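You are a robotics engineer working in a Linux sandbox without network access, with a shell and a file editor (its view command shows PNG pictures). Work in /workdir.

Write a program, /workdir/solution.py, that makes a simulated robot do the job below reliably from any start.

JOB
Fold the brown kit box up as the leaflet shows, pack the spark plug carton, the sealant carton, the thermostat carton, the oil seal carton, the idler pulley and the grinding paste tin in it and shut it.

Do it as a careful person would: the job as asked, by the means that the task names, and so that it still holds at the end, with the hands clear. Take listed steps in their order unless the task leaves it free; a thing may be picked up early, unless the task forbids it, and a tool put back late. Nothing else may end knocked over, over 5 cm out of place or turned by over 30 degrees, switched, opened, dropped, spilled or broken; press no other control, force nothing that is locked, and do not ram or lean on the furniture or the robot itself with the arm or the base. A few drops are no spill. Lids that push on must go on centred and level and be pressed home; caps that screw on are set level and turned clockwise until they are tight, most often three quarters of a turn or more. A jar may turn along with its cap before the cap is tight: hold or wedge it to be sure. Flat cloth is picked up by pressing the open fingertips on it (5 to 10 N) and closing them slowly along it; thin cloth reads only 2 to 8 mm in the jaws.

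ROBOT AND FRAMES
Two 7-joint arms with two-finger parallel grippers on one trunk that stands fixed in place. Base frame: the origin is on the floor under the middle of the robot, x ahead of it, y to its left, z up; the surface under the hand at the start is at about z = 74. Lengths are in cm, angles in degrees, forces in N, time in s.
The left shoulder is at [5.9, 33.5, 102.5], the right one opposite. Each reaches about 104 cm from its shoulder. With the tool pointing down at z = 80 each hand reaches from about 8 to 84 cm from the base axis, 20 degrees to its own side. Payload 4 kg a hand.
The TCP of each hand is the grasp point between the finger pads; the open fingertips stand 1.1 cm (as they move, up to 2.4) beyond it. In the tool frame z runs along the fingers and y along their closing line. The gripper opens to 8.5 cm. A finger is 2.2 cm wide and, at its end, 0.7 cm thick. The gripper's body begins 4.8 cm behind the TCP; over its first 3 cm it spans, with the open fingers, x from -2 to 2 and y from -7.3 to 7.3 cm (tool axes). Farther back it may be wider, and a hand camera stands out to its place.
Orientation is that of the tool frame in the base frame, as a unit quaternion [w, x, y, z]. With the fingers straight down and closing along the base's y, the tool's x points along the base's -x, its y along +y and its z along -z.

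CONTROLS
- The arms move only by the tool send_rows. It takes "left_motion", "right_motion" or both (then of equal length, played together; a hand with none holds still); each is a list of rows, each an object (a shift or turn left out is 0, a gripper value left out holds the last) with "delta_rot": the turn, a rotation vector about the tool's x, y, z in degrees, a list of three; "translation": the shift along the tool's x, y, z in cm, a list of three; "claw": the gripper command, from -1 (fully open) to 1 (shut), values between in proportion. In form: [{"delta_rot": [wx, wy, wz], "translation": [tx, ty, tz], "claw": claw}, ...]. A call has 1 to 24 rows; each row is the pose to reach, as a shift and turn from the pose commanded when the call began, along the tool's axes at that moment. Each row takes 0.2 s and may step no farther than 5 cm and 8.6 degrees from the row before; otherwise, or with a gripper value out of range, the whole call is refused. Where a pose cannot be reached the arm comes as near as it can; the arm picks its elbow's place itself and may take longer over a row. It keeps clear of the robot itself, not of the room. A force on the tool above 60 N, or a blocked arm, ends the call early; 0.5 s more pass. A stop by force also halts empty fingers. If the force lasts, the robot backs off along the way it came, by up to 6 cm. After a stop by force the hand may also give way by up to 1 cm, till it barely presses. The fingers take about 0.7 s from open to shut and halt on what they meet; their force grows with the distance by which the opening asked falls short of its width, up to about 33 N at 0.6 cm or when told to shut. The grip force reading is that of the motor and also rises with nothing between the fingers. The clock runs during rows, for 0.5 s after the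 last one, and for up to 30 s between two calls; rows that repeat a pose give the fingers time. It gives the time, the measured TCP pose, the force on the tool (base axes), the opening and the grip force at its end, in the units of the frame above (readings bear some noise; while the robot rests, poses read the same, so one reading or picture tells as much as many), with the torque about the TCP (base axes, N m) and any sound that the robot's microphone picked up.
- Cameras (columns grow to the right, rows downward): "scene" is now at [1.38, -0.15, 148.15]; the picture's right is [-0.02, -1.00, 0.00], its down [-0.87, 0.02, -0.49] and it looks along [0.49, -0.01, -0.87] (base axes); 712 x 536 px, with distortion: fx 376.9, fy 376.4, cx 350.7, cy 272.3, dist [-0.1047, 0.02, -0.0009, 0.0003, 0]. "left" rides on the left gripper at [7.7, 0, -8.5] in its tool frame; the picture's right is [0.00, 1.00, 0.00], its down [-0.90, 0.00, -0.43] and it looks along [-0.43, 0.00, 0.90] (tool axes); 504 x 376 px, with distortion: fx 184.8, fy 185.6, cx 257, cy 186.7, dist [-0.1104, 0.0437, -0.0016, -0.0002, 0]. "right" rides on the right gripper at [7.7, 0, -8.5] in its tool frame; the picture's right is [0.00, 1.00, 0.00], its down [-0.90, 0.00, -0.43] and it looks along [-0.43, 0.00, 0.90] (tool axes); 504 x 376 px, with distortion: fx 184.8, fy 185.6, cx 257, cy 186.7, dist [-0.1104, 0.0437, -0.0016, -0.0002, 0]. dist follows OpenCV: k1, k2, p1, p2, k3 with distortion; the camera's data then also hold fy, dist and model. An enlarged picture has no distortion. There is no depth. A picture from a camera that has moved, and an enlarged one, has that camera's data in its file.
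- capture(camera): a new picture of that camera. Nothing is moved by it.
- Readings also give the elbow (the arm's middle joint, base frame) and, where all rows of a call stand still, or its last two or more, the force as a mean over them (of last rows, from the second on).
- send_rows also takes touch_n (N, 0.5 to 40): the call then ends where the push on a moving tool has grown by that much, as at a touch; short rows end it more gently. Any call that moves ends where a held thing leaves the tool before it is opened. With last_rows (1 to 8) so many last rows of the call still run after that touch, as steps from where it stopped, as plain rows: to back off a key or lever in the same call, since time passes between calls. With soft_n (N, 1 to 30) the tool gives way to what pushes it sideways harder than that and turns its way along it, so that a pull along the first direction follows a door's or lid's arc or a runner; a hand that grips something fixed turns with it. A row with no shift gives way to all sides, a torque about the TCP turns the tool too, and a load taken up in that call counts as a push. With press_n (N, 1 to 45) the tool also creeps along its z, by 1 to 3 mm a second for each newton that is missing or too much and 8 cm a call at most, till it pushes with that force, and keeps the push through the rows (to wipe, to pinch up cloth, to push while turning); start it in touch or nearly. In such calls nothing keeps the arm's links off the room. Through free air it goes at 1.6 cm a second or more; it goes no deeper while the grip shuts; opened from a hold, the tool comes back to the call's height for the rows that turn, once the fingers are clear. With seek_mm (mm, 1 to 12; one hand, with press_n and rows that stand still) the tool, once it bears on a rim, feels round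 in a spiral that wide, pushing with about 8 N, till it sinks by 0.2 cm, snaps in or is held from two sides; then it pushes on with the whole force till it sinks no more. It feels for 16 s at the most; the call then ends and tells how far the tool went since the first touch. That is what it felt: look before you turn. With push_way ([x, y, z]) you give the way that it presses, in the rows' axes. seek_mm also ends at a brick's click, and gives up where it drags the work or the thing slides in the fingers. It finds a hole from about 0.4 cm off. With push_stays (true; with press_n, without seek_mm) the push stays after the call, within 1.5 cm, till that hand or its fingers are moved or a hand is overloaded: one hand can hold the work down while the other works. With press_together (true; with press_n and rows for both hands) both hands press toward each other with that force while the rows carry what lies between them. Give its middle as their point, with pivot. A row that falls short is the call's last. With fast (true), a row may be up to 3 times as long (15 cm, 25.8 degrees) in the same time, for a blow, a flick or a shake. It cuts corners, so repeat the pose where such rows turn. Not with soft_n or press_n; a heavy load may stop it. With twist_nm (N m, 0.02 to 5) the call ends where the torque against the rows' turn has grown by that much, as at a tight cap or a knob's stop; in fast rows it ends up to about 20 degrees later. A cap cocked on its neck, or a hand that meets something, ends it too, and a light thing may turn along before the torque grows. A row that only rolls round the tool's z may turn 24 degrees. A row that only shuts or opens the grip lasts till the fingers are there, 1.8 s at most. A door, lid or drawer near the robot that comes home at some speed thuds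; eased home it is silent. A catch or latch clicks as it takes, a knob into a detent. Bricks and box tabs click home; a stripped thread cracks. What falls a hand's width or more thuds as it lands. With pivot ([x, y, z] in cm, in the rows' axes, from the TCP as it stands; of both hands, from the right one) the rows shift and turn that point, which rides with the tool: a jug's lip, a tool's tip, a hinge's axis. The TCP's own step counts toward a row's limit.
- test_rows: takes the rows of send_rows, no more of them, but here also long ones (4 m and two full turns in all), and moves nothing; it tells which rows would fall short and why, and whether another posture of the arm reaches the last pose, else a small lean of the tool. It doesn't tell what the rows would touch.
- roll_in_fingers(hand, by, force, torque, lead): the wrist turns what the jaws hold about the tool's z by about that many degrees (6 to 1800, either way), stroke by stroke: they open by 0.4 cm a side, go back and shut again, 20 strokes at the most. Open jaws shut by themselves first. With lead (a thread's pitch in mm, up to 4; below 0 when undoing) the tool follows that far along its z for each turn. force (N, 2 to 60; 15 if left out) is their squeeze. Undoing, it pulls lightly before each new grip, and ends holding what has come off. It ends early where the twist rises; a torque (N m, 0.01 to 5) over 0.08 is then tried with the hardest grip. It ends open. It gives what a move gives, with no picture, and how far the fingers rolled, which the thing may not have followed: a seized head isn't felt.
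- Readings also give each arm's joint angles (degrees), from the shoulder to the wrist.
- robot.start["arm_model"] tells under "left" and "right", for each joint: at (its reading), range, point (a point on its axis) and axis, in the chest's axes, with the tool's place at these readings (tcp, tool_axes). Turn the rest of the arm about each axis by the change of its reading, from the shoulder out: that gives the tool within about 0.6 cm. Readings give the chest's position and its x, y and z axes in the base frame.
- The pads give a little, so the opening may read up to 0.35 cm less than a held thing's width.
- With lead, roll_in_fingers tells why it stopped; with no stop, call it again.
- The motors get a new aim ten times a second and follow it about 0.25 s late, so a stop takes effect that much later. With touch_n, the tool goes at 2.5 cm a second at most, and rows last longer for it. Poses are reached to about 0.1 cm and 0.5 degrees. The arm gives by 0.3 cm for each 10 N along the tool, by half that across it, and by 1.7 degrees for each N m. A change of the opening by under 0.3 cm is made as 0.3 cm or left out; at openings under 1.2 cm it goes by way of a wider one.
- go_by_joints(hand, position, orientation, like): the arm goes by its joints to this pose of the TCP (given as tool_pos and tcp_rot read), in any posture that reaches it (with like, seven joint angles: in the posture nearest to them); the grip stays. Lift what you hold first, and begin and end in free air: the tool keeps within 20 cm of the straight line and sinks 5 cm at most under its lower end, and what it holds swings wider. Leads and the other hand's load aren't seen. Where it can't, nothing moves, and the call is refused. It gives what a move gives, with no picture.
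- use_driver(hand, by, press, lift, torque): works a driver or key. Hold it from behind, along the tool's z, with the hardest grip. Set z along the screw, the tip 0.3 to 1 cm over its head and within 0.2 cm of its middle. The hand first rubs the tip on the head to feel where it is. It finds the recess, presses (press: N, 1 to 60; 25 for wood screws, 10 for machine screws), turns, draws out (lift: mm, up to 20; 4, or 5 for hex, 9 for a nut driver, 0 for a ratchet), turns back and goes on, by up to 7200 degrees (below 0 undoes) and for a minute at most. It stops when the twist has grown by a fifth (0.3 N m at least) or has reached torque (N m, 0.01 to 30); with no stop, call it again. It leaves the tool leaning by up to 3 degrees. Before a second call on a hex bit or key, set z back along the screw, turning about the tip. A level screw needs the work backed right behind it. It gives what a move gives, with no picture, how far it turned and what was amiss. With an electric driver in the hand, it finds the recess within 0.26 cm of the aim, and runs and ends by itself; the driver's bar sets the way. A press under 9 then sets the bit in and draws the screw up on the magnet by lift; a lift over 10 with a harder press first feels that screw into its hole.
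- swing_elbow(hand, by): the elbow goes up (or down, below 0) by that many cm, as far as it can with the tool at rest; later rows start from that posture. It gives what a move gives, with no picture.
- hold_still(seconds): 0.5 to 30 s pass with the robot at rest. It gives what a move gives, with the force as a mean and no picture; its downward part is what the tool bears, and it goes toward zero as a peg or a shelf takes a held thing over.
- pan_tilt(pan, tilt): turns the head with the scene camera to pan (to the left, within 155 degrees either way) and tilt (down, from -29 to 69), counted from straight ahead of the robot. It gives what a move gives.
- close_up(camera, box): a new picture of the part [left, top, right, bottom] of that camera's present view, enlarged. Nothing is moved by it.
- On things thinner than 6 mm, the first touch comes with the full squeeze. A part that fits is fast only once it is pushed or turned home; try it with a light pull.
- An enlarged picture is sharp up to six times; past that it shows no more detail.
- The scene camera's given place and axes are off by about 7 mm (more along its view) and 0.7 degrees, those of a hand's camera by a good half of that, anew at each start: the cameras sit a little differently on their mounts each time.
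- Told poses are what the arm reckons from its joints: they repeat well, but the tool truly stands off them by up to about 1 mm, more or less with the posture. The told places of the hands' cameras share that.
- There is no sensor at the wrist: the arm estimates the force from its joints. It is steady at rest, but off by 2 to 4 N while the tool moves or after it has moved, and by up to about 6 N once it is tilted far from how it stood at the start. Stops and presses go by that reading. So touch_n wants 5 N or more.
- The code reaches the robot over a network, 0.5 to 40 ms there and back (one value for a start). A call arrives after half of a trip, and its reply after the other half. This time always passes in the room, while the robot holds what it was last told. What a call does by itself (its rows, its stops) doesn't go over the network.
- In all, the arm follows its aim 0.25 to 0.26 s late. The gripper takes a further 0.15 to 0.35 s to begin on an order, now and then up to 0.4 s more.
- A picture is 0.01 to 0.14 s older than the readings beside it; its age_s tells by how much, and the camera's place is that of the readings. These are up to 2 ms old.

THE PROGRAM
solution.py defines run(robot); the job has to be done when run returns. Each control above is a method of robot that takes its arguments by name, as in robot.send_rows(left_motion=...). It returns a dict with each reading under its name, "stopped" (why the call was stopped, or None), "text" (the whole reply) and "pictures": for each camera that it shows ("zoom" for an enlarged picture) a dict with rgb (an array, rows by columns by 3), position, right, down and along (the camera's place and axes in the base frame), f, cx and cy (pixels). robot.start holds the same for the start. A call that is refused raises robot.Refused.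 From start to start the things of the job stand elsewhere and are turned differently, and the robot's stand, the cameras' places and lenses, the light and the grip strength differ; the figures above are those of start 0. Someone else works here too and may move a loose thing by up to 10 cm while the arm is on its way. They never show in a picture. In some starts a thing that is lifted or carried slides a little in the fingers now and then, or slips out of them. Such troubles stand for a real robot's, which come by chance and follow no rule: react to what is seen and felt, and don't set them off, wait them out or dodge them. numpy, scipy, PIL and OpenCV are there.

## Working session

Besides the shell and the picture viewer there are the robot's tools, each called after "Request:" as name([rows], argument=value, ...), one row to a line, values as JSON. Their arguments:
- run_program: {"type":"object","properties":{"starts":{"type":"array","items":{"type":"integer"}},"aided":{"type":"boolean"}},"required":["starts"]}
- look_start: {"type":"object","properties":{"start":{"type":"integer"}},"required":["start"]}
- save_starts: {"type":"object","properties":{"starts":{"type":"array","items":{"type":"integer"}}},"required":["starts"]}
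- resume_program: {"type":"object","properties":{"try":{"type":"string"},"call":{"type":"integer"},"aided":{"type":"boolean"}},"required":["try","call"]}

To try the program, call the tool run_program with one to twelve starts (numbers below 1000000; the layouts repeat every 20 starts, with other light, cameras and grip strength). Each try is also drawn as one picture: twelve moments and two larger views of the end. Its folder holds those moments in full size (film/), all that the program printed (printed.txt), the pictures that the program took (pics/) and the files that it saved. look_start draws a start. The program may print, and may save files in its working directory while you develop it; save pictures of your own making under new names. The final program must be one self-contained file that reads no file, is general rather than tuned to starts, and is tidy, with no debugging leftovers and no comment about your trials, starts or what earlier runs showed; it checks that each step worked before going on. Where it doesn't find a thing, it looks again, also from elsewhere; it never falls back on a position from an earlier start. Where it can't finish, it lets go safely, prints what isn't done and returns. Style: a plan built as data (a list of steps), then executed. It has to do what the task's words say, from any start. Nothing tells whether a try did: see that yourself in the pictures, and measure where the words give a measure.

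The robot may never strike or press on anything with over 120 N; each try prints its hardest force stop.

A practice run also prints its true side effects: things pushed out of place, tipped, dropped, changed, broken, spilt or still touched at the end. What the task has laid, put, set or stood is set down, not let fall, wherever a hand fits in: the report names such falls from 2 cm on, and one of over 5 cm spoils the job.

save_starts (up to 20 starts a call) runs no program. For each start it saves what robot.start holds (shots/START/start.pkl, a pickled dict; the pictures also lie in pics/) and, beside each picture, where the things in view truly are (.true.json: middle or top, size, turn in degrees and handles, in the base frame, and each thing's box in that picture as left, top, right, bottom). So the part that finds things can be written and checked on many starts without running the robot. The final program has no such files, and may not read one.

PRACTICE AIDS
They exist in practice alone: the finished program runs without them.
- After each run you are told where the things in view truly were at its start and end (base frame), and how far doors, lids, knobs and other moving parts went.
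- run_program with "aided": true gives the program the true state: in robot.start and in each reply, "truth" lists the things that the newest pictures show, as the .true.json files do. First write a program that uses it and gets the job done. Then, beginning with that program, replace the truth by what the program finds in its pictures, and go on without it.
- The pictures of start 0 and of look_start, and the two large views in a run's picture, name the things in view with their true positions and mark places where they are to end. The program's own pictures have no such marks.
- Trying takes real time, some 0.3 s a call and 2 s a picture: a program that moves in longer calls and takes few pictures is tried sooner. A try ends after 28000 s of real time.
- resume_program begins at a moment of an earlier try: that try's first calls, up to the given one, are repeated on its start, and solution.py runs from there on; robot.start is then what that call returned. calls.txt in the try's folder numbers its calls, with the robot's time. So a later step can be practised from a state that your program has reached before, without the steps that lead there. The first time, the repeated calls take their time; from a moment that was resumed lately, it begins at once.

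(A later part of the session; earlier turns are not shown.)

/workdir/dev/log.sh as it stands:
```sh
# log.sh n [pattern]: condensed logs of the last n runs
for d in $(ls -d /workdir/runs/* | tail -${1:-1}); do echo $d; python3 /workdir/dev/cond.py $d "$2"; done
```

```bash
cd /workdir; bash dev/log.sh 12 | cut -c1-600
```

```text
/workdir/runs/091_start189
#0 err [-0.08  0.09  0.16] jm (2, 'r7') F 1.95 #1 #2.... [8 idl 0.60 62.1,-45.8]. #3 #4.. #5 #6.... [15 idl 0.61 62.1,-45.7]. #7 #8 #9 #10 #11 #12 #13 #14 #15
    122 278s |l tip[ 0.  34.6  9. ] F[-1. -1.  0.] w0.00 |r tip[-0.1 16.6  9. ] F[-0.  0. -1.] w0.00
    124 282s |l tip[-0.1 34.7  1.5] F[-1. -1.  1.] w0.00 |r tip[ 0.  16.4  1.5] F[ 1.  1. -0.] w0.00
    125 283s |r tip[ 0.  16.5  0.7] F[-6. -6. 29.] w0.00
    126 287s |l tip[ 0.1 31.8  3.5] F[-1. 13. 10.] w0.00
    127 288s |l tip[-0.1 35.2  4. ] F[-1. -0.  0.] w0.00
    128 290s |l tip[-0.  33.2  9. ] F[1. 0. 0.] w3.20 |r tip[2.1 1.4 9. ] F[0. 0. 0.] w0.00
    130 294s |l tip[-0.  33.2  1.9] F[ 1. -0.  1.] w3.20 |r tip[2.  1.5 1.5] F[-0.  0.  1.] w0.00
    131 294s |r tip[2.  1.5 0.5] F[-7. -3. 29.] w0.00
    132 298s |l tip[-0.  29.8  1.7] F[ 0. -3.  1.] w0.31
    133 301s |l tip[ 0.   7.5 22.7] F[  0.   1. -16.] w0.31
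    134 307s |l tip[ 0.2 30.4  2.1] F[-2.  3.  2.] w0.31
    135 309s |l tip[ 0.  33.  10.8] F[ 1.  0. -1.] w3.20
    136 314s |l tip[-0.  34.  14.1] F[ 1. -0.  1.] w3.20 |r tip[  0. -23.  14.] F[0. 1. 1.] w0.00 #16 #17 #18 #19... #20... #21.
    222 479s |r tip[-10.1 -20.5   9. ] F[-0. -0.  0.] w0.00 stopped in row 9 (right hand): the held thing left the tool; the commanded pose is now the
!! pack the thermostat carton: stopped in row 9 (right hand): the held thing left the tool; the commanded pose is now the measured one...
    238 507s |r tip[ 3.8 -1.   2. ] F[-1.  1.  0.] w5.38 stopped in row 5 (right hand): the force on the tool changed by as much as was asked; the.. #22... #23... #24.. #25. [89 sea 0.57 3.4,5.9]. [89 oil 0.66 6.5,-4.4].. #26
    315 630s |l tip[-0.1 34.  10. ] F[2. 1. 0.] w0.00 |r tip[-0.  -7.3  9. ] F[ 1.  0. -1.] w0.00
    317 631s |l tip[ 0.  30.9  0.9] F[1. 1. 0.] w0.00 |r tip[ 0.  -7.4  5.9] F[-2.  1. 12.] w0.00
    318 634s |l tip[-0.  21.9 12.8] F[-0.  1. -0.] w0.00
    319 637s |l tip[ 0.   0.4 13.3] F[0. 0. 2.] w0.00
    320 638s |r tip[ -0. -14.   7.] F[ 0.  1. -1.] w0.00
    321 640s |l tip[ 0.  -1.9 10. ] F[-1. -0.  2.] w0.00
    322 642s |r tip[-0.  -6.6  8. ] F[ 1. -3. -1.] w0.00
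    323 643s |l tip[ 0.1 -2.5  8.1] F[-0.  2.  5.] w0.00 |r tip[-0.1 -6.8  6.1] F[0. 0. 2.] w0.00
    324 644s |r tip[ -0.  -15.1   9. ] F[ 0.  1. -0.] w0.00
    325 648s |l tip[ 0.  -2.9  5.5] F[1. 0. 2.] w0.00
    326 650s |l tip[-0.  -2.8 13.5] F[ 1.  1. -0.] w0.00
    327 654s |l tip[-0.  14.6 27.3] F[-1. -0.  0.] w0.00 |r tip[ -0.1 -18.7  11.1] F[-0.  1.  0.] w0.00
    328 657s |l tip[ 0. 34. 14.] F[-1.  0.  1.] w0.00 |r tip[ -0.  -23.1  14. ] F[ 0.  1. -0.] w0.00 93.2>90.5
END 657.1 FW=90 wt=82 iw=97 lid=93 flap=87 nwing=90 nfe=90 ffe=90
/workdir/runs/091_start190
#0 err [-0.06  0.02  0.22] #1 #2.... [8 idl 0.58 59.7,-36.2]. #3 #4.. #5 #6.... [15 idl 0.58 59.7,-36.2]. #7 #8 #9 #10 #11 #12 #13 #14 #15
    126 278s |l tip[-0.  34.6  9. ] F[ 0. -0. -1.] w0.00 |r tip[-0.1 16.6  9. ] F[-0.  1.  1.] w0.00
    128 282s |l tip[-0.1 34.6  1.5] F[-2. -0.  0.] w0.00 |r tip[-0.  16.5  1.5] F[0. 1. 3.] w0.00
    129 283s |r tip[ 0.1 16.6  0.7] F[-3. -7. 33.] w0.00
    130 287s |l tip[-0.1 31.8  3.6] F[-2. 14. 12.] w0.00
    131 288s |l tip[-0.1 35.1  4.1] F[-1.  0. -1.] w0.00
    132 290s |l tip[-0.  33.2  9.1] F[-1.  1. -1.] w3.19 |r tip[2.  1.5 9. ] F[-0.  2.  2.] w0.00
    134 294s |l tip[ 0.  33.2  1.8] F[-1.  1. -2.] w3.19 |r tip[2.1 1.5 1.4] F[0. 1. 1.] w0.00
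    135 294s |r tip[2.  1.5 0.5] F[-5. -6. 37.] w0.00
    136 298s |l tip[-0.1 29.8  1.6] F[-0. -3. -2.] w0.27
    137 301s |l tip[ 0.2  7.3 23.4] F[ 2.  1. -2.] w0.30
    138 307s |l tip[ 0.3 30.9  2.2] F[-1. 17.  6.] w0.30
    139 309s |l tip[-0.  33.  10.8] F[-1.  2. -3.] w3.19
    140 314s |l tip[ 0. 34. 14.] F[-0.  0. -1.] w3.19 |r tip[  0.1 -23.   14. ] F[ 2. -1.  1.] w0.00 #16 #17 #18 #19... #20... #21... #22... #23.
    270 541s |r tip[ 14.1 -28.8   9. ] F[ 1. -1.  2.] w1.03 stopped in row 5 (right hand): the held thing left the tool; the commanded pose is now the
!! pack the idler pulley: stopped in row 5 (right hand): the held thing left the tool; the commanded pose is now the measured one..... #24.. #25. [89 sea 0.59 3.3,5.9].... #26
    320 622s |l tip[-0.  34.  10.1] F[-0.  1. -3.] w0.00 |r tip[ 0.1 -7.3  9. ] F[-1.  1.  3.] w0.00
    322 623s |l tip[-0.  31.   0.8] F[-2.  1. -2.] w0.00 |r tip[-0.  -7.4  5.9] F[-2.  1. 15.] w0.00
    323 626s |l tip[-0.  21.8 12.7] F[-1.  1. -3.] w0.00
    324 628s |l tip[-0.   0.3 13.1] F[-1.  2. -3.] w0.00
    325 630s |r tip[ -0.1 -14.1   7. ] F[1. 3. 2.] w0.00
    326 631s |l tip[-0.  -2.   9.8] F[-2.  1. -0.] w0.00
    327 633s |r tip[ 0.  -6.5  8.1] F[ 2. -2.  2.] w0.00
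    328 634s |l tip[ 0.  -2.5  8. ] F[-1.  3.  2.] w0.00 |r tip[-0.1 -6.8  6.1] F[ 1. -4.  2.] w0.00
    329 636s |r tip[ -0.1 -15.    9. ] F[-0.  2.  2.] w0.00
    330 640s |l tip[-0.  -2.9  5.3] F[-1.  1.  1.] w0.00
    331 642s |l tip[ 0.  -2.9 13.2] F[-1.  2. -2.] w0.00
    332 645s |l tip[-0.  14.5 26.9] F[-1.  0. -1.] w0.00 |r tip[ -0.  -18.7  11.2] F[-0.  2.  2.] w0.00
    333 648s |l tip[-0.  33.9 13.9] F[-2.  0. -0.] w0.00 |r tip[ -0. -23.  14.] F[ 1. -0.  1.] w0.00 93.2>93.5
END 648.5 FW=90 wt=89 iw=91 lid=93 flap=87 nfe=90 fwing=93 ffe=90
/workdir/runs/091_start191
#0 err [ 0.13  0.06 -0.08] #1 #2...... #3 #4 #5 #6...... #7 #8 #9 #10 #11 #12 #13 #14 #15
    110 250s |l tip[ 0.  34.6  9. ] F[1. 1. 3.] w0.00 |r tip[ 0.  16.5  9.1] F[-0. -1.  1.] w0.00
    112 255s |l tip[-0.  34.6  1.6] F[2. 0. 0.] w0.00 |r tip[ 0.1 16.5  1.5] F[-0.  0.  1.] w0.00
    113 256s |r tip[ 0.1 16.5  0.7] F[-8. -8. 31.] w0.00
    114 260s |l tip[ 0.  31.9  3.5] F[-2. 16. 10.] w0.00
    115 261s |l tip[-0.1 35.2  4.1] F[ 0. -1. -2.] w0.00
    116 263s |l tip[ 0.  33.2  9. ] F[1. 1. 0.] w3.19 |r tip[2.1 1.4 9. ] F[-2. -1.  1.] w0.00
    118 267s |l tip[-0.1 33.2  1.9] F[1. 0. 0.] w3.19 |r tip[2.  1.6 1.5] F[-1. -1.  1.] w0.00
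    119 268s |r tip[1.9 1.5 0.5] F[-7. -6. 29.] w0.00
    120 271s |l tip[-0.1 29.9  1.7] F[ 2. -3. -1.] w0.29
    121 274s |l tip[-0.1  7.7 22.7] F[  5.   3. -14.] w0.32
    122 280s |l tip[-0.  30.4  2.1] F[-3.  2.  1.] w0.29
    123 283s |l tip[-0.  32.9 10.7] F[ 1.  1. -2.] w3.19
    124 288s |l tip[-0.1 34.1 14.1] F[-0.  1. -0.] w3.19 |r tip[ -0.1 -23.   14. ] F[-1. -0.  1.] w0.00 #16 #17 #18 #19... #20... #21... #22.. [71 oil 0.64 6.5,-4.3] #23... #24.. #25. [83 sea 0.56 3.3,6.]. [83 oil 0.64 6.5,-4.3].. #26
    289 582s |l tip[ 0. 34. 10.] F[ 0.  1. -1.] w0.00 |r tip[-0.1 -7.3  9. ] F[-1. -2.  0.] w0.00
    291 584s |l tip[-0.1 31.   0.8] F[ 0. -1. -0.] w0.00 |r tip[ 0.  -7.3  5.9] F[-3. -0. 12.] w0.00
    292 586s |l tip[-0.  21.9 12.8] F[ 1. -1. -2.] w0.00
    293 590s |l tip[-0.   0.4 13.4] F[ 2. -1.  1.] w0.00
    294 591s |r tip[ -0.1 -14.1   7. ] F[-0. -1.  0.] w0.00
    295 592s |l tip[ 0.  -1.9 10. ] F[ 1. -1.  1.] w0.00
    296 594s |r tip[ 0.  -6.5  8. ] F[ 1. -5.  0.] w0.00
    297 596s |l tip[ 0.  -2.6  8.2] F[ 0. -0.  2.] w0.00 |r tip[-0.  -6.8  6.1] F[-0. -3.  1.] w0.00
    298 597s |r tip[ -0. -15.   9.] F[ 1. -0. -0.] w0.00
    299 601s |l tip[-0.  -2.9  5.6] F[ 1. -1.  1.] w0.00
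    300 603s |l tip[ 0.1 -2.8 13.6] F[ 0. -0.  0.] w0.00
    301 606s |l tip[ 0.1 14.7 27.4] F[ 1.  0. -1.] w0.00 |r tip[ -0.  -18.6  11.1] F[ 0. -0.  1.] w0.00
    302 610s |l tip[ 0.1 34.1 14. ] F[ 3.  1. -0.] w0.00 |r tip[  0. -23.  14.] F[ 0. -2.  1.] w0.00 92.9>92.0
END 610.0 FW=90 wt=82 iw=98 lid=93 flap=87 nfe=90 fwing=91 ffe=90
/workdir/runs/091_start192
#0 err [0.11 0.06 0.5 ] #1 #2...... #3 #4.. #5 #6...... #7 #8 #9 #10 #11 #12 #13 #14 #15
    122 274s |l tip[ 0.  34.6  9. ] F[-0. -1. -0.] w0.00 |r tip[-0.1 16.5  9. ] F[2. 0. 0.] w0.00
    124 277s |l tip[-0.  34.7  1.4] F[-0.  0. -0.] w0.00 |r tip[-0.1 16.5  1.5] F[ 1. -1.  0.] w0.00
    125 278s |r tip[ 0.  16.6  0.7] F[-4. -9. 31.] w0.00
    126 282s |l tip[ 0.  31.9  3.5] F[-2. 14. 11.] w0.00
    127 283s |l tip[ 0.  35.1  4. ] F[-0. -2. -1.] w0.00
    128 285s |l tip[ 0.1 33.2  9. ] F[-0. -2. -2.] w3.19 |r tip[2.  1.5 9. ] F[ 0. -0. -0.] w0.00
    130 289s |l tip[-0.1 33.2  1.9] F[ 0. -0. -1.] w3.19 |r tip[1.9 1.5 1.5] F[ 1. -0. -0.] w0.00
    131 290s |r tip[1.9 1.5 0.6] F[-5. -7. 35.] w0.00
    132 293s |l tip[-0.1 29.8  1.7] F[ 1. -4. -1.] w0.29
    133 297s |l tip[-0.2  7.5 22.6] F[ -1.   1. -18.] w0.29
    134 302s |l tip[ 0.2 30.4  1.9] F[-1.  3.  0.] w0.29
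    135 304s |l tip[-0.1 33.  10.8] F[-1. -1. -1.] w3.19
    136 309s |l tip[-0.1 33.9 14.1] F[-1. -1. -1.] w3.19 |r tip[ -0. -23.  14.] F[-1. -0.  1.] w0.00 #16 #17 #18 #19... #20... #21... #22... #23... #24.. #25. [85 sea 0.55 3.2,5.9].... #26
    303 602s |l tip[ 0. 34. 10.] F[ 1. -1. -0.] w0.00 |r tip[ 0.  -7.3  9. ] F[ 3. -1.  0.] w0.00
    305 604s |l tip[-0.1 30.9  0.8] F[ 1. -2.  0.] w0.00 |r tip[-0.  -7.4  5.9] F[-0. -1. 14.] w0.00
    306 606s |l tip[-0.  21.8 12.7] F[ 0. -0. -0.] w0.00
    307 610s |l tip[ 0.   0.3 13.1] F[2. 0. 0.] w0.00
    308 611s |r tip[ -0.1 -14.    7.1] F[ 3. -1.  0.] w0.00
    309 613s |l tip[-0.  -1.9  9.8] F[-1. -1.  0.] w0.00
    310 615s |r tip[ 0.  -6.6  8.1] F[ 3. -4.  0.] w0.00
    311 616s |l tip[ 0.  -2.6  8. ] F[-0.  1.  3.] w0.00 |r tip[-0.  -6.8  6.1] F[ 3. -2.  3.] w0.00
    312 617s |r tip[ -0.1 -15.    9. ] F[ 3. -1.  1.] w0.00
    313 622s |l tip[ 0.1 -2.8  5.3] F[ 1. -0.  1.] w0.00
    314 623s |l tip[ 0.  -2.8 13.3] F[-0. -2. -0.] w0.00
    315 627s |l tip[-0.1 14.4 27.2] F[-0. -1. -2.] w0.00 |r tip[ -0.1 -18.6  11.1] F[ 1. -0. -0.] w0.00
    316 630s |l tip[-0.  33.9 14. ] F[-2.  0. -1.] w0.00 |r tip[ -0. -23.  14.] F[ 1.  2. -0.] w0.00 94.2>92.0
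END 630.5 FW=90 wt=84 iw=95 lid=94 flap=86 nfe=90 fw=90 ffe=90
/workdir/runs/091_start193
#0 err [0.01 0.11 0.47] #1 #2.... [8 idl 0.64 61.,-54.7]. #3 #4.. #5 #6.... [15 idl 0.64 61.,-54.7]. #7 #8 #9 #10 #11 #12 #13 #14 #15
    121 272s |l tip[ 0.  34.6  9. ] F[-2. -1. -0.] w0.00 |r tip[-0.2 16.6  8.9] F[ 1.  2. -2.] w0.00
    123 275s |l tip[ 0.  34.7  1.5] F[-2.  1.  1.] w0.00 |r tip[ 0.1 16.5  1.5] F[1. 1. 0.] w0.00
    124 276s |r tip[ 0.2 16.5  0.7] F[-8. -5. 26.] w0.00
    125 280s |l tip[ 0.  31.9  3.4] F[-2. 14. 10.] w0.00
    126 281s |l tip[-0.1 35.2  4. ] F[-2. -0. -1.] w0.00
    127 283s |l tip[-0.  33.3  9. ] F[-0. -1. -3.] w3.21 |r tip[2.  1.4 9. ] F[-1.  1. -0.] w0.00
    129 287s |l tip[-0.  33.2  1.9] F[-2.  0. -2.] w3.21 |r tip[2.  1.5 1.5] F[-0.  1. -2.] w0.00
    130 288s |r tip[2.  1.5 0.5] F[-8. -6. 30.] w0.00
    131 291s |l tip[-0.1 29.7  1.7] F[-1. -4. -1.] w0.27
    132 295s |l tip[-0.   7.5 22.6] F[ -0.   2. -16.] w0.27
    133 300s |l tip[ 0.2 30.4  2.1] F[-2.  2. -2.] w0.32
    134 302s |l tip[-0.  33.  10.8] F[-1. -2. -2.] w3.21
    135 307s |l tip[ 0.  34.  14.1] F[-1.  0. -1.] w3.21 |r tip[  0.  -23.   14.1] F[ 0.  2. -1.] w0.00 #16 #17 #18 #19... #20... #21... #22 [68 oil NO 0.06 46.8,-33. e[-2.2, 8.9, 2.0]].... #23... #24.. #25...... #26
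    301 610s |l tip[ 0. 34. 10.] F[-1. -0. -2.] w0.00 |r tip[ 0.1 -7.3  8.9] F[-1.  0. -0.] w0.00
    303 611s |l tip[-0.1 31.   0.8] F[-0. -2. -4.] w0.00 |r tip[-0.1 -7.3  5.9] F[-5. -0. 14.] w0.00
    304 614s |l tip[-0.  21.9 12.7] F[-2. -0. -3.] w0.00
    305 617s |l tip[ 0.   0.4 13.1] F[-1. -1. -1.] w0.00
    306 618s |r tip[ -0. -14.   7.] F[-1.  2. -0.] w0.00
    307 620s |l tip[ 0.1 -2.   9.8] F[-1. -1. -0.] w0.00
    308 622s |r tip[ 0.  -6.6  8.1] F[-1. -4.  0.] w0.00
    309 623s |l tip[ 0.  -2.5  7.9] F[-2.  2.  2.] w0.00 |r tip[-0.  -6.9  6.2] F[-3. -2.  1.] w0.00
    310 624s |r tip[ -0.  -15.    9.1] F[-1.  2. -3.] w0.00
    311 629s |l tip[-0.  -2.9  5.3] F[-1. -1. -0.] w0.00
    312 630s |l tip[ 0.1 -2.8 13.2] F[-1. -2. -2.] w0.00
    313 634s |l tip[ 0.  14.5 27.3] F[-0. -0. -1.] w0.00 |r tip[  0.  -18.7  11.1] F[-0.  1.  1.] w0.00
    314 637s |l tip[ 0.  33.9 14. ] F[-1.  0. -0.] w0.00 |r tip[  0. -23.  14.] F[-1.  1. -0.] w0.00 94.2>90.5
END 637.3 FW=90 wt=83 iw=96 lid=94 flap=86 nfe=90 fw=90 ffe=90
/workdir/runs/091_start194
#0 err [-0.08 -0.04 -0.13] jm (0, 'r7') F 2.49 #1 #2.... [8 idl 0.58 71.9,-52.1 e[-0.4, -0.2, 0.0]]. #3 #4.. #5 #6.... [15 idl 0.57 71.9,-52.1 e[-0.4, -0.2, 0.0]]. #7 #8 #9 #10 #11 #12 #13 #14 #15
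    122 277s |l tip[ 0.  34.6  9. ] F[ 0.  1. -1.] w0.00 |r tip[-0.1 16.5  8.9] F[-1. -0. -1.] w0.00
    124 280s |l tip[-0.1 34.6  1.4] F[ 0.  0. -0.] w0.00 |r tip[-0.  16.5  1.6] F[-1. -1. -2.] w0.00
    125 282s |r tip[ 0.  16.6  0.7] F[-7. -8. 23.] w0.00
    126 286s |l tip[-0.  31.9  3.4] F[ 0. 16. 10.] w0.00
    127 287s |l tip[-0.1 35.2  4.1] F[-1.  0. -1.] w0.00
    128 289s |l tip[-0.  33.2  9. ] F[-0. -0. -0.] w3.20 |r tip[1.9 1.4 9.1] F[ 0. -1. -2.] w0.00
    130 292s |l tip[-0.  33.2  1.9] F[-0.  1.  1.] w3.20 |r tip[2.  1.6 1.4] F[-1. -0. -1.] w0.00
    131 293s |r tip[2.  1.6 0.6] F[-7. -4. 27.] w0.00
    132 297s |l tip[-0.  29.7  1.7] F[ 2. -3.  1.] w0.27
    133 300s |l tip[ 0.   7.7 22.4] F[  6.   3. -16.] w0.32
    134 306s |l tip[-0.  30.4  1.9] F[-1.  5.  2.] w0.27
    135 308s |l tip[-0.  33.  10.8] F[ 0.  0. -0.] w3.20
    136 313s |l tip[-0. 34. 14.] F[-0.  0. -0.] w3.20 |r tip[  0.1 -23.   14. ] F[-1. -0. -2.] w0.00 #16 #17 #18 #19... #20... #21... #22.. [73 oil 0.62 6.3,-4.2] #23.
    267 546s |r tip[ 10.6 -34.4   9.3] F[-2.  0. -1.] w4.11 heard: thud stopped in row 9 (right hand): the held thing left the tool; the commanded pose is now the
!! pack the idler pulley: stopped in row 9 (right hand): the held thing left the tool; the commanded pose is now the measured one...
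    282 568s |r tip[  9.8 -31.9   9.2] F[-2. -0. -1.] w3.72 heard: thud stopped in row 7 (right hand): the held thing left the tool; the commanded pose is now the
!! pack the idler pulley: stopped in row 7 (right hand): the held thing left the tool; the commanded pose is now the measured one...
!! pack the idler pulley: the idler pulley is not in the fingers...
    311 606s |r tip[ 13.7 -38.8   9.1] F[-3. -0. -1.] w0.00 stopped in row 7 (right hand): the held thing left the tool; the commanded pose is now the
!! pack the idler pulley: stopped in row 7 (right hand): the held thing left the tool; the commanded pose is now the measured one..... #24.. #25. [101 sea 0.54 2.8,5.9 e[-0.6, -0.1, 1.0]]. [101 oil 0.62 6.3,-4.2].. #26
    361 691s |l tip[ 0.1 33.9 10. ] F[-1.  1.  1.] w0.00 |r tip[-0.  -7.3  9. ] F[-0. -3. -2.] w0.00
    363 693s |l tip[-0.  31.   0.9] F[0. 1. 0.] w0.00 |r tip[-0.  -7.3  6. ] F[-2. -1. 11.] w0.00
    364 695s |l tip[-0.1 21.9 12.9] F[ 1. -0. -0.] w0.00
    365 698s |l tip[-0.1  0.4 13.5] F[-0.  2.  2.] w0.00
    366 700s |r tip[ -0.  -14.1   7.1] F[ 0. -1. -3.] w0.00
    367 701s |l tip[-0.  -1.9 10.1] F[0. 2. 1.] w0.00
    368 703s |r tip[ 0.  -6.5  8.1] F[-1. -4. -2.] w0.00
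    369 704s |l tip[-0.  -2.5  8.2] F[0. 3. 4.] w0.00 |r tip[-0.1 -6.8  6.2] F[ 1. -4. -2.] w0.00
    370 706s |r tip[ -0. -15.   9.] F[-1. -1. -2.] w0.00
    371 710s |l tip[-0.1 -2.9  5.7] F[1. 1. 2.] w0.00
    372 711s |l tip[-0.  -2.8 13.7] F[0. 2. 0.] w0.00
    373 714s |l tip[-0.1 14.7 27.3] F[1. 0. 0.] w0.00 |r tip[ -0.1 -18.7  11.1] F[-0.  2.  0.] w0.00
< truncated lines 186-190 >
...[-2. -2.  0.] w0.00
    112 260s |l tip[-0.  34.7  1.5] F[-0. -0.  1.] w0.00 |r tip[ 0.  16.5  1.5] F[-1. -3. -1.] w0.00
    113 261s |r tip[ 0.1 16.6  0.6] F[-6. -7. 25.] w0.00
    114 265s |l tip[ 0.1 31.8  3.5] F[-1. 12.  9.] w0.00
    115 267s |l tip[-0.  35.2  4. ] F[ 1. -1. -0.] w0.00
    116 270s |l tip[-0.  33.2  9. ] F[ 1. -3.  0.] w3.19 |r tip[2.  1.4 9. ] F[ 1. -0.  2.] w0.00
    118 273s |l tip[ 0.  33.2  1.9] F[-0. -4.  0.] w3.19 |r tip[2.  1.5 1.5] F[-1. -3.  1.] w0.00
    119 274s |r tip[2.  1.5 0.5] F[-6. -8. 28.] w0.00
    120 278s |l tip[-0.  29.8  1.8] F[ 1. -6.  0.] w0.31
    121 281s |l tip[ 0.1  7.7 22.4] F[  5.   2. -13.] w0.31
    122 287s |l tip[-0.  30.4  2. ] F[-1. -1.  2.] w0.31
    123 290s |l tip[-0.  33.  10.8] F[ 0. -4. -0.] w3.19
    124 295s |l tip[-0. 34. 14.] F[ 1. -2.  0.] w3.19 |r tip[  0.1 -22.9  14.1] F[-1. -2. -0.] w0.00 #16 #17 #18 #19... #20... #21.
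!! pack the thermostat carton: the thermostat carton is not in the fingers..... #22... #23... #24.. #25. [87 sea 0.58 3.5,5.8].... #26
    303 616s |l tip[ 0.1 34.  10. ] F[ 0. -5.  0.] w0.00 |r tip[ 0.  -7.3  8.9] F[-2. -1.  1.] w0.00
    305 617s |l tip[-0.1 30.9  0.8] F[-0. -4.  1.] w0.00 |r tip[-0.1 -7.3  5.9] F[-2.  1. 11.] w0.00
    306 620s |l tip[-0.1 21.9 12.8] F[-1. -4. -1.] w0.00
    307 623s |l tip[-0.   0.3 13.3] F[ 0. -2.  2.] w0.00
    308 624s |r tip[ -0.1 -14.    7.1] F[-1. -2. -2.] w0.00
    309 626s |l tip[-0.  -2.   9.9] F[-0. -2.  2.] w0.00
    310 628s |r tip[-0.  -6.4  8.1] F[-2. -4.  1.] w0.00
    311 629s |l tip[-0.  -2.7  8.2] F[0. 1. 5.] w0.00 |r tip[-0.1 -6.8  6.1] F[-2. -3.  2.] w0.00
    312 630s |r tip[ -0.  -15.    9.1] F[-2. -1.  0.] w0.00
    313 635s |l tip[-0.  -2.9  5.5] F[-1. -2.  3.] w0.00
    314 636s |l tip[-0.  -3.  13.5] F[ 0. -3.  2.] w0.00
    315 639s |l tip[-0.1 14.6 27.3] F[-1. -2.  0.] w0.00 |r tip[ -0.1 -18.7  11.2] F[-1.  1.  1.] w0.00
    316 643s |l tip[-0.1 34.  14. ] F[ 1. -1.  0.] w0.00 |r tip[ -0.  -23.   14.1] F[-0. -1. -0.] w0.00 92.8>90.5
END 643.3 FW=90 wt=81 iw=98 lid=93 flap=87 nwing=90 nfe=90 ffe=90
/workdir/runs/091_start197
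#0 err [ 0.01 -0.08 -0.2 ] #1 #2. [8 sea NO 0.33 ] [10 sea NO 0.27 ]... [8 idl 0.51 80.9,-28.2]. #3 #4.. #5 #6. [17 sea NO 0.33 54.2,44.5] [19 sea NO 0.30 54.2,44.5]... [17 idl 0.51 80.9,-28.2]. #7 #8 #9 #10 #11 #12 #13 #14 #15
    130 299s |l tip[ 0.  34.7  8.9] F[1. 1. 2.] w0.00 |r tip[-0.2 16.6  8.8] F[ 0. -1.  0.] w0.00
    132 302s |l tip[-0.1 34.6  1.5] F[-0. -1.  1.] w0.00 |r tip[-0.  16.5  1.6] F[-2.  0.  3.] w0.00
    133 303s |r tip[ 0.1 16.5  0.7] F[-5. -5. 26.] w0.00
    134 307s |l tip[-0.  31.8  3.5] F[-0. 13. 12.] w0.00
    135 308s |l tip[-0.1 35.2  4.1] F[ 0. -0.  0.] w0.00
    136 310s |l tip[-0.1 33.2  9. ] F[0. 1. 1.] w3.20 |r tip[2.  1.4 9.1] F[-1.  2.  1.] w0.00
    138 314s |l tip[-0.  33.3  1.9] F[ 1. -0.  1.] w3.20 |r tip[2.  1.6 1.5] F[ 0. -1.  4.] w0.00
    139 315s |r tip[2.1 1.5 0.5] F[-6. -5. 26.] w0.00
    140 318s |l tip[ 0.  29.9  1.7] F[ 2. -3.  1.] w0.32
    141 322s |l tip[-0.1  7.6 22.3] F[  6.   3. -13.] w0.32
    142 327s |l tip[-0.  30.4  1.8] F[0. 2. 2.] w0.29
    143 330s |l tip[-0.  33.  10.8] F[ 2. -0. -0.] w3.20
    144 334s |l tip[-0. 34. 14.] F[1. 1. 1.] w3.20 |r tip[ -0.1 -22.9  14.1] F[-0.  1.  2.] w0.00 #16 #17 #18 #19.
    187 427s |l tip[-4.   1.   2.2] F[0. 0. 2.] w4.61 stopped in row 5 (left hand): the force on the tool changed by as much as was asked; the c.. #20... #21... #22... #23.
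    275 566s |r tip[  8.4 -16.1   9.1] F[ 2. -2.  2.] w2.56 stopped in row 12 (right hand): the held thing left the tool; the commanded pose is now th
!! pack the idler pulley: stopped in row 12 (right hand): the held thing left the tool; the commanded pose is now the measured one..... #24.
    314 627s |l tip[-0.1 -0.7  2. ] F[0. 0. 3.] w4.57 stopped in row 5 (left hand): the force on the tool changed by as much as was asked; the c. #25. [93 sea 0.58 3.2,5.9].... #26
    325 648s |l tip[ 0.1 34.  10. ] F[ 0. -0.  0.] w0.00 |r tip[-0.  -7.3  9. ] F[ 1. -0.  1.] w0.00
    327 650s |l tip[-0.  31.   0.7] F[ 1. -0.  1.] w0.00 |r tip[ 0.  -7.4  5.9] F[-4.  2. 13.] w0.00
    328 652s |l tip[-0.1 21.9 12.7] F[0. 1. 1.] w0.00
    329 656s |l tip[-0.1  0.4 13. ] F[1. 1. 2.] w0.00
    330 657s |r tip[ -0. -14.   7.] F[-2.  1.  2.] w0.00
    331 659s |l tip[-0.1 -1.9  9.8] F[0. 1. 2.] w0.00
    332 661s |r tip[-0.  -6.6  8. ] F[-1. -4.  2.] w0.00
    333 662s |l tip[-0.1 -2.5  8. ] F[1. 3. 4.] w0.00 |r tip[ 0.  -6.9  6.1] F[-2. -2.  2.] w0.00
    334 664s |r tip[  0.  -15.    9.1] F[-1.  3.  0.] w0.00
    335 668s |l tip[-0.1 -2.8  5.3] F[0. 0. 2.] w0.00
    336 669s |l tip[-0.1 -2.8 13.3] F[ 1. -0.  2.] w0.00
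    337 672s |l tip[-0.1 14.6 27.2] F[0. 1. 1.] w0.00 |r tip[  0.1 -18.7  11.1] F[-2.  0.  1.] w0.00
    338 676s |l tip[-0.  34.1 14.1] F[ 1. -0.  1.] w0.00 |r tip[  0. -23.  14.] F[-2.  0.  1.] w0.00 94.2>92.0
END 676.3 FW=90 wt=88 iw=91 lid=94 flap=86 nw=90 nfe=90 ffe=90
/workdir/runs/091_start198
#0 err [0.09 0.05 0.42] #1 #2.... [8 idl 0.50 81.7,-49.3]. #3 #4.. #5 #6.... [15 idl 0.50 81.7,-49.3]. #7 #8 #9 #10 #11 #12 #13 #14 #15
    122 271s |l tip[ 0.1 34.7  9. ] F[ 1. -1.  1.] w0.00 |r tip[ 0.  16.5  9.1] F[-0.  0. -0.] w0.00
    124 275s |l tip[-0.1 34.6  1.4] F[ 1. -0.  1.] w0.00 |r tip[ 0.  16.5  1.4] F[ 0.  1. -0.] w0.00
    125 276s |r tip[ 0.1 16.6  0.7] F[-7. -6. 27.] w0.00
    126 280s |l tip[ 0.1 31.8  3.5] F[-1. 15. 11.] w0.00
    127 281s |l tip[-0.1 35.1  4. ] F[ 1. -1. -1.] w0.00
    128 283s |l tip[-0.  33.2  9. ] F[ 1. -1. -0.] w3.20 |r tip[2.  1.5 8.9] F[ 0.  1. -0.] w0.00
    130 287s |l tip[-0.1 33.3  1.8] F[ 2. -1.  1.] w3.20 |r tip[2.  1.6 1.5] F[-0.  2.  0.] w0.00
    131 288s |r tip[2.  1.6 0.5] F[-8. -3. 27.] w0.00
    132 291s |l tip[-0.1 29.9  1.7] F[ 3. -3.  1.] w0.32
    133 295s |l tip[-0.1  7.4 22.6] F[  1.   4. -15.] w0.32
    134 300s |l tip[ 0.1 30.4  1.9] F[-0.  2.  2.] w0.32
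    135 303s |l tip[-0.1 33.1 10.7] F[ 1. -2. -1.] w3.20
    136 307s |l tip[-0.1 34.  14.1] F[ 1.  1. -0.] w3.20 |r tip[  0.  -22.9  14.1] F[ 0.  1. -1.] w0.00 #16 #17 #18 #19... #20... #21... #22.. [73 oil 0.62 6.6,-4.2] #23... #24.. #25. [85 sea 0.59 3.4,6.]. [85 oil 0.62 6.6,-4.1].. #26
    301 608s |l tip[ 0.  34.  10.1] F[ 1. -1. -1.] w0.00 |r tip[ 0.1 -7.4  9.1] F[-1. -0.  1.] w0.00
    303 610s |l tip[-0.1 31.   0.8] F[ 1. -0. -1.] w0.00 |r tip[-0.  -7.4  5.9] F[-3.  1. 12.] w0.00
    304 612s |l tip[-0.1 21.9 12.7] F[ 3. -1. -2.] w0.00
    305 616s |l tip[-0.1  0.3 13.1] F[ 2. -0.  1.] w0.00
    306 617s |r tip[ -0.1 -14.    7. ] F[1. 0. 2.] w0.00
    307 619s |l tip[-0.  -1.9  9.8] F[ 1. -0.  0.] w0.00
    308 621s |r tip[-0.  -6.5  8. ] F[-0. -2.  0.] w0.00
    309 623s |l tip[ 0.  -2.5  8. ] F[2. 2. 4.] w0.00 |r tip[-0.1 -6.8  6.2] F[-2. -1.  1.] w0.00
    310 624s |r tip[ -0.1 -15.1   9.1] F[-1.  1.  1.] w0.00
    311 628s |l tip[-0.  -2.9  5.4] F[ 1. -2.  3.] w0.00
    312 630s |l tip[-0.  -2.9 13.3] F[ 2. -0. -1.] w0.00
    313 633s |l tip[-0.1 14.5 27.4] F[ 1. -1. -0.] w0.00 |r tip[ -0.1 -18.7  11.1] F[0. 1. 0.] w0.00
    314 636s |l tip[-0.  33.9 13.9] F[ 0. -0. -1.] w0.00 |r tip[ -0.1 -23.   14. ] F[-0.  1. -1.] w0.00 94.1>92.0
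END 636.0 FW=90 wt=82 iw=98 lid=94 flap=86 nfe=90 fw=90 ffe=90
/workdir/runs/091_start199
#0 err [ 0.03 -0.05 -0.06] jm (3, 'r7') F 2.22 #1 #2.... [8 idl 0.61 59.3,-52.9]. #3 #4.. #5 #6.... [15 idl 0.61 59.3,-52.9]. #7 #8 #9 #10 #11 #12 #13 #14 #15
    122 277s |l tip[ 0.  34.7  9. ] F[ 2.  1. -1.] w0.00 |r tip[-0.  16.6  9. ] F[-0.  0. -0.] w0.00
    124 281s |l tip[-0.  34.6  1.5] F[-1. -1. -0.] w0.00 |r tip[ 0.  16.5  1.5] F[-0. -1. -1.] w0.00
    125 282s |r tip[ 0.1 16.5  0.6] F[-7. -4. 26.] w0.00
    126 286s |l tip[ 0.1 31.7  3.5] F[-1. 14. 11.] w0.00
    127 286s |l tip[-0.1 35.1  4.1] F[ 1. -1. -1.] w0.00
    128 289s |l tip[-0.  33.2  9.1] F[0. 2. 0.] w3.20 |r tip[2.1 1.5 9. ] F[-1.  1. -1.] w0.00
    130 292s |l tip[ 0.  33.2  1.9] F[0. 2. 1.] w3.20 |r tip[2.  1.5 1.5] F[-2. -0. -1.] w0.00
    131 293s |r tip[2.  1.5 0.5] F[-9. -6. 28.] w0.00
    132 296s |l tip[-0.  29.8  1.7] F[ 1. -1.  2.] w0.29
    133 300s |l tip[ 0.   7.6 22.4] F[  4.   3. -15.] w0.31
    134 305s |l tip[ 0.1 30.5  1.9] F[-0.  8.  0.] w0.29
    135 308s |l tip[ 0.  33.  10.7] F[0. 1. 1.] w3.20
    136 313s |l tip[ 0.  34.  14.1] F[ 1.  2. -1.] w3.20 |r tip[ -0. -23.  14.] F[ 1.  2. -1.] w0.00 #16 #17 #18 #19... #20... #21... #22.. [73 oil 0.65 6.5,-4.3] #23... #24.. #25. [85 sea 0.49 56.4,-7. e[-0.2, 1.8, 1.0]]
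!! see that all is packed: the sealant carton is not in the box.
    312 620s |l tip[-0.   3.2  3.5] F[-0.  1. -2.] w2.81 stopped in row 4 (left hand): the force on the tool changed by as much as was asked; the c
!! see that all is packed: stopped in row 4 (left hand): the force on the tool changed by as much as was asked; the commanded pose now lies  [88 sea 0.66 3.4,6.].
    patch 89 sealant [ 2.1 11.7] at [3.4 5.4] err [ 0.  -0.6] z1.4 tilt 0
    grip [180.    0.    0.    1.8   1.6   2.9]
    330 661s |r tip[  4.1 -23.6   1.7] F[-1. -0.  2.] w2.81 stopped in row 8 (right hand): the force on the tool changed by as much as was asked; the...
    343 687s |r tip[1.6 3.4 3.8] F[1. 1. 2.] w2.81 stopped in row 4 (right hand): the force on the tool changed by as much as was asked; the
!! see that all is packed: stopped in row 4 (right hand): the force on the tool changed by as much as was asked; the commanded pose now lies...
    361 723s |r tip[1.6 3.4 3.8] F[-1.  0.  3.] w2.81 stopped in row 4 (right hand): the force on the tool changed by as much as was asked; the
!! see that all is packed: stopped in row 4 (right hand): the force on the tool changed by as much as was asked; the commanded pose now lies...
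    379 760s |r tip[1.5 3.3 3.8] F[-0.  0.  3.] w2.81 stopped in row 4 (right hand): the force on the tool changed by as much as was asked; the
!! see that all is packed: stopped in row 4 (right hand): the force on the tool changed by as much as was asked; the commanded pose now lies...
    397 797s |r tip[1.5 3.4 3.8] F[0. 2. 3.] w2.81 stopped in row 4 (right hand): the force on the tool changed by as much as was asked; the
!! see that all is packed: stopped in row 4 (right hand): the force on the tool changed by as much as was asked; the commanded pose now lies
!! Not done: see that all is packed
/workdir/runs/091_start300
#0 err [-0.01 -0.04 -0.34] #1 #2...... #3 #4 #5 #6...... #7 #8 #9 #10 #11 #12 #13 #14 #15
    109 248s |l tip[-7.5 34.7 27.6] F[ 1. -1. -1.] w0.00
    111 263s |l tip[-0.  34.7  9. ] F[ 1.  1. -0.] w0.00 |r tip[-0.  16.6  8.9] F[ 1.  3. -3.] w0.00
    113 267s |l tip[-0.  34.6  1.5] F[ 0. -1. -0.] w0.00 |r tip[ 0.1 16.4  1.5] F[2. 1. 0.] w0.00
    114 268s |r tip[ 0.1 16.6  0.7] F[-2. -8. 30.] w0.00
    115 272s |l tip[-0.  31.8  3.5] F[-2. 16. 15.] w0.00
    116 273s |l tip[-0.  35.2  4. ] F[-1. -1. -1.] w0.00
    117 275s |l tip[ 0.1 33.2  9. ] F[-1.  0. -2.] w3.20 |r tip[2.  1.4 9. ] F[ 3.  1. -0.] w0.00
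    119 278s |l tip[-0.  33.2  1.9] F[-1.  0. -2.] w3.20 |r tip[2.  1.5 1.5] F[ 2. -1. -0.] w0.00
    120 279s |r tip[2.1 1.5 0.5] F[-4. -5. 35.] w0.00
    121 282s |l tip[-0.1 29.8  1.7] F[-2. -2. -2.] w0.29
    122 286s |l tip[-0.1  7.4 22.8] F[ -0.   2. -21.] w0.29
    123 291s |l tip[ 0.2 30.6  2.2] F[-2.  5. -1.] w0.29
    124 294s |l tip[-0.1 33.  10.8] F[-1.  0. -3.] w3.20
    125 299s |l tip[-0.  33.9 14.1] F[-0. -1. -1.] w3.20 |r tip[  0. -23.  14.] F[ 1.  1. -2.] w0.00 #16 #17 #18 #19... #20... #21... #22.. [71 oil 0.59 6.5,-4.2] #23... #24.. #25. [83 sea 0.59 3.2,6.]. [83 oil 0.58 6.5,-4.2].. #26
    290 588s |l tip[ 0.1 34.   9.9] F[-2.  1. -3.] w0.00 |r tip[ 0.1 -7.4  9. ] F[ 4.  0. -1.] w0.00
    292 589s |l tip[-0.  30.9  0.9] F[-3.  1. -2.] w0.00 |r tip[-0.1 -7.3  5.9] F[ 4. -0. 12.] w0.00
    293 591s |l tip[-0.1 21.9 12.8] F[-3.  3. -4.] w0.00
    294 594s |l tip[ 0.   0.4 13.4] F[-2.  3. -1.] w0.00
    295 596s |r tip[ -0.  -14.    7.1] F[ 5.  1. -2.] w0.00
    296 597s |l tip[ 0.  -1.9 10. ] F[-2.  1. -1.] w0.00
    297 599s |r tip[-0.1 -6.5  8.1] F[ 6. -2. -2.] w0.00
    298 600s |l tip[ 0.  -2.5  8.1] F[-1.  2.  2.] w0.00 |r tip[-0.1 -6.8  6.1] F[ 3. -3.  1.] w0.00
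    299 601s |r tip[ -0.1 -15.    9. ] F[ 5.  1. -3.] w0.00
    300 606s |l tip[ 0.  -2.9  5.6] F[-1. -1.  0.] w0.00
    301 607s |l tip[ 0.  -2.8 13.5] F[-1.  0. -2.] w0.00
    302 610s |l tip[ 0.  14.6 27.3] F[-1. -1. -0.] w0.00 |r tip[ -0.1 -18.6  11.1] F[ 3.  2. -2.] w0.00
    303 613s |l tip[-0.1 34.  14.1] F[-1. -1.  0.] w0.00 |r tip[ -0.  -23.   14.1] F[ 0.  1. -2.] w0.00 93.0>90.5
END 613.4 FW=90 wt=87 iw=92 lid=93 flap=87 nfe=90 fwing=92 ffe=90
/workdir/runs/091_start301
#0 err [0.06 0.07 0.15] #1 #2.... [8 idl 0.53 71.6,-40.7]. #3 #4.... #5 #6 [17 spa 0.66 33.7,31.1]... [17 idl 0.53 71.6,-40.7]. #7 #8 #9 #10 #11 #12 #13 #14 #15
    136 303s |l tip[ 0.  34.7  9. ] F[-1.  1.  0.] w0.00 |r tip[-0.  16.5  9.1] F[ 0. -1. -0.] w0.00
    138 306s |l tip[ 0.  34.6  1.5] F[ 1. -0.  2.] w0.00 |r tip[ 0.1 16.5  1.5] F[ 1. -1.  0.] w0.00
    139 307s |r tip[ 0.1 16.6  0.7] F[-5. -9. 31.] w0.00
    140 311s |l tip[-0.  31.8  3.5] F[-1. 16. 17.] w0.00
    141 312s |l tip[-0.1 35.1  4. ] F[0. 1. 1.] w0.00
    142 315s |l tip[ 0.  33.2  9. ] F[1. 1. 3.] w3.20 |r tip[2.1 1.5 8.9] F[ 0. -1. -1.] w0.00
    144 319s |l tip[-0.  33.3  2. ] F[1. 0. 2.] w3.20 |r tip[2.  1.5 1.5] F[ 1. -1. -2.] w0.00
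    145 320s |r tip[2.  1.5 0.5] F[-4. -7. 31.] w0.00
    146 323s |l tip[-0.1 29.8  1.7] F[ 1. -3.  0.] w0.32
    147 326s |l tip[-0.   7.5 22.8] F[ -2.   3. -15.] w0.32
    148 332s |l tip[ 0.2 30.5  2. ] F[2. 4. 1.] w0.32
    149 334s |l tip[-0.  33.  10.9] F[1. 2. 1.] w3.20
    150 339s |l tip[-0.  34.  14.1] F[-0.  1. -0.] w3.20 |r tip[  0.  -23.   14.1] F[-1.  0.  0.] w0.00 #16 #17 #18 #19... #20... #21... #22.. [75 oil 0.66 6.7,-4.2] #23... #24.. #25. [87 sea 0.61 3.4,6.1].... #26
    314 629s |l tip[ 0.1 34.  10. ] F[ 2. -0.  2.] w0.00 |r tip[ 0.1 -7.3  8.9] F[ 2. -4. -1.] w0.00
    316 630s |l tip[-0.1 31.   0.7] F[ 1.  2. -0.] w0.00 |r tip[-0.  -7.3  5.9] F[ 0. -2. 12.] w0.00
    317 632s |l tip[-0.1 21.9 12.7] F[ 1.  2. -1.] w0.00
    318 635s |l tip[-0.1  0.4 13.2] F[2. 3. 1.] w0.00
    319 636s |r tip[ -0.  -14.    7.1] F[ 2. -2. -1.] w0.00
    320 638s |l tip[-0.1 -1.9  9.9] F[2. 0. 2.] w0.00
    321 640s |r tip[ 0.  -6.6  8.1] F[ 3. -7. -0.] w0.00
    322 641s |l tip[-0.1 -2.5  8.1] F[0. 2. 4.] w0.00 |r tip[-0.1 -6.8  6.1] F[ 0. -6.  0.] w0.00
    323 642s |r tip[ -0.  -15.    9.1] F[ 1. -1. -2.] w0.00
    324 646s |l tip[-0.1 -2.8  5.4] F[-1. -0.  3.] w0.00
    325 648s |l tip[ 0.  -2.8 13.4] F[-2.  1.  2.] w0.00
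    326 651s |l tip[-0.1 14.6 27. ] F[1. 0. 1.] w0.00 |r tip[ -0.  -18.7  11.3] F[ 2. -3. -1.] w0.00
    327 654s |l tip[-0.1 34.  13.9] F[1. 1. 3.] w0.00 |r tip[ -0.  -23.   14.1] F[-1. -1. -2.] w0.00 93.0>90.5
END 654.5 FW=90 wt=84 iw=95 lid=93 flap=87 nfe=90 fwing=93 ffe=90
```

```bash
cd /workdir; ls; ls dev runs | tail -60; wc -l src/*
```

```text
__pycache__
dev
pics
runs
shots
solution.py
src
start0
075_start153
075_start155
075_start156
075_start157
075_start158
075_start160
075_start161
075_start162
075_start163
075_start165
075_start167
076_start158
077_start163
078_start163
079_start163
080_start164
080_start166
080_start168
080_start169
080_start170
080_start171
080_start172
080_start173
080_start174
080_start175
080_start176
080_start177
081_start176
082_start178
082_start179
082_start180
082_start181
082_start182
082_start183
082_start184
082_start185
082_start186
082_start187
082_start188
082_start195
083_start195
084_start195
085_start195
086_start195
087_start195
088_start195
089_start195
090_start195
091_start189
091_start190
091_start191
091_start192
091_start193
091_start194
091_start196
091_start197
091_start198
091_start199
091_start300
091_start301
  164 src/a_base.py
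  380 src/b_eyes.py
  212 src/c_arms.py
  141 src/d_work.py
  163 src/e_ready.py
  252 src/f_fold.py
  218 src/g_pack.py
   78 src/g_right.py
   81 src/h_run.py
 1689 total
```

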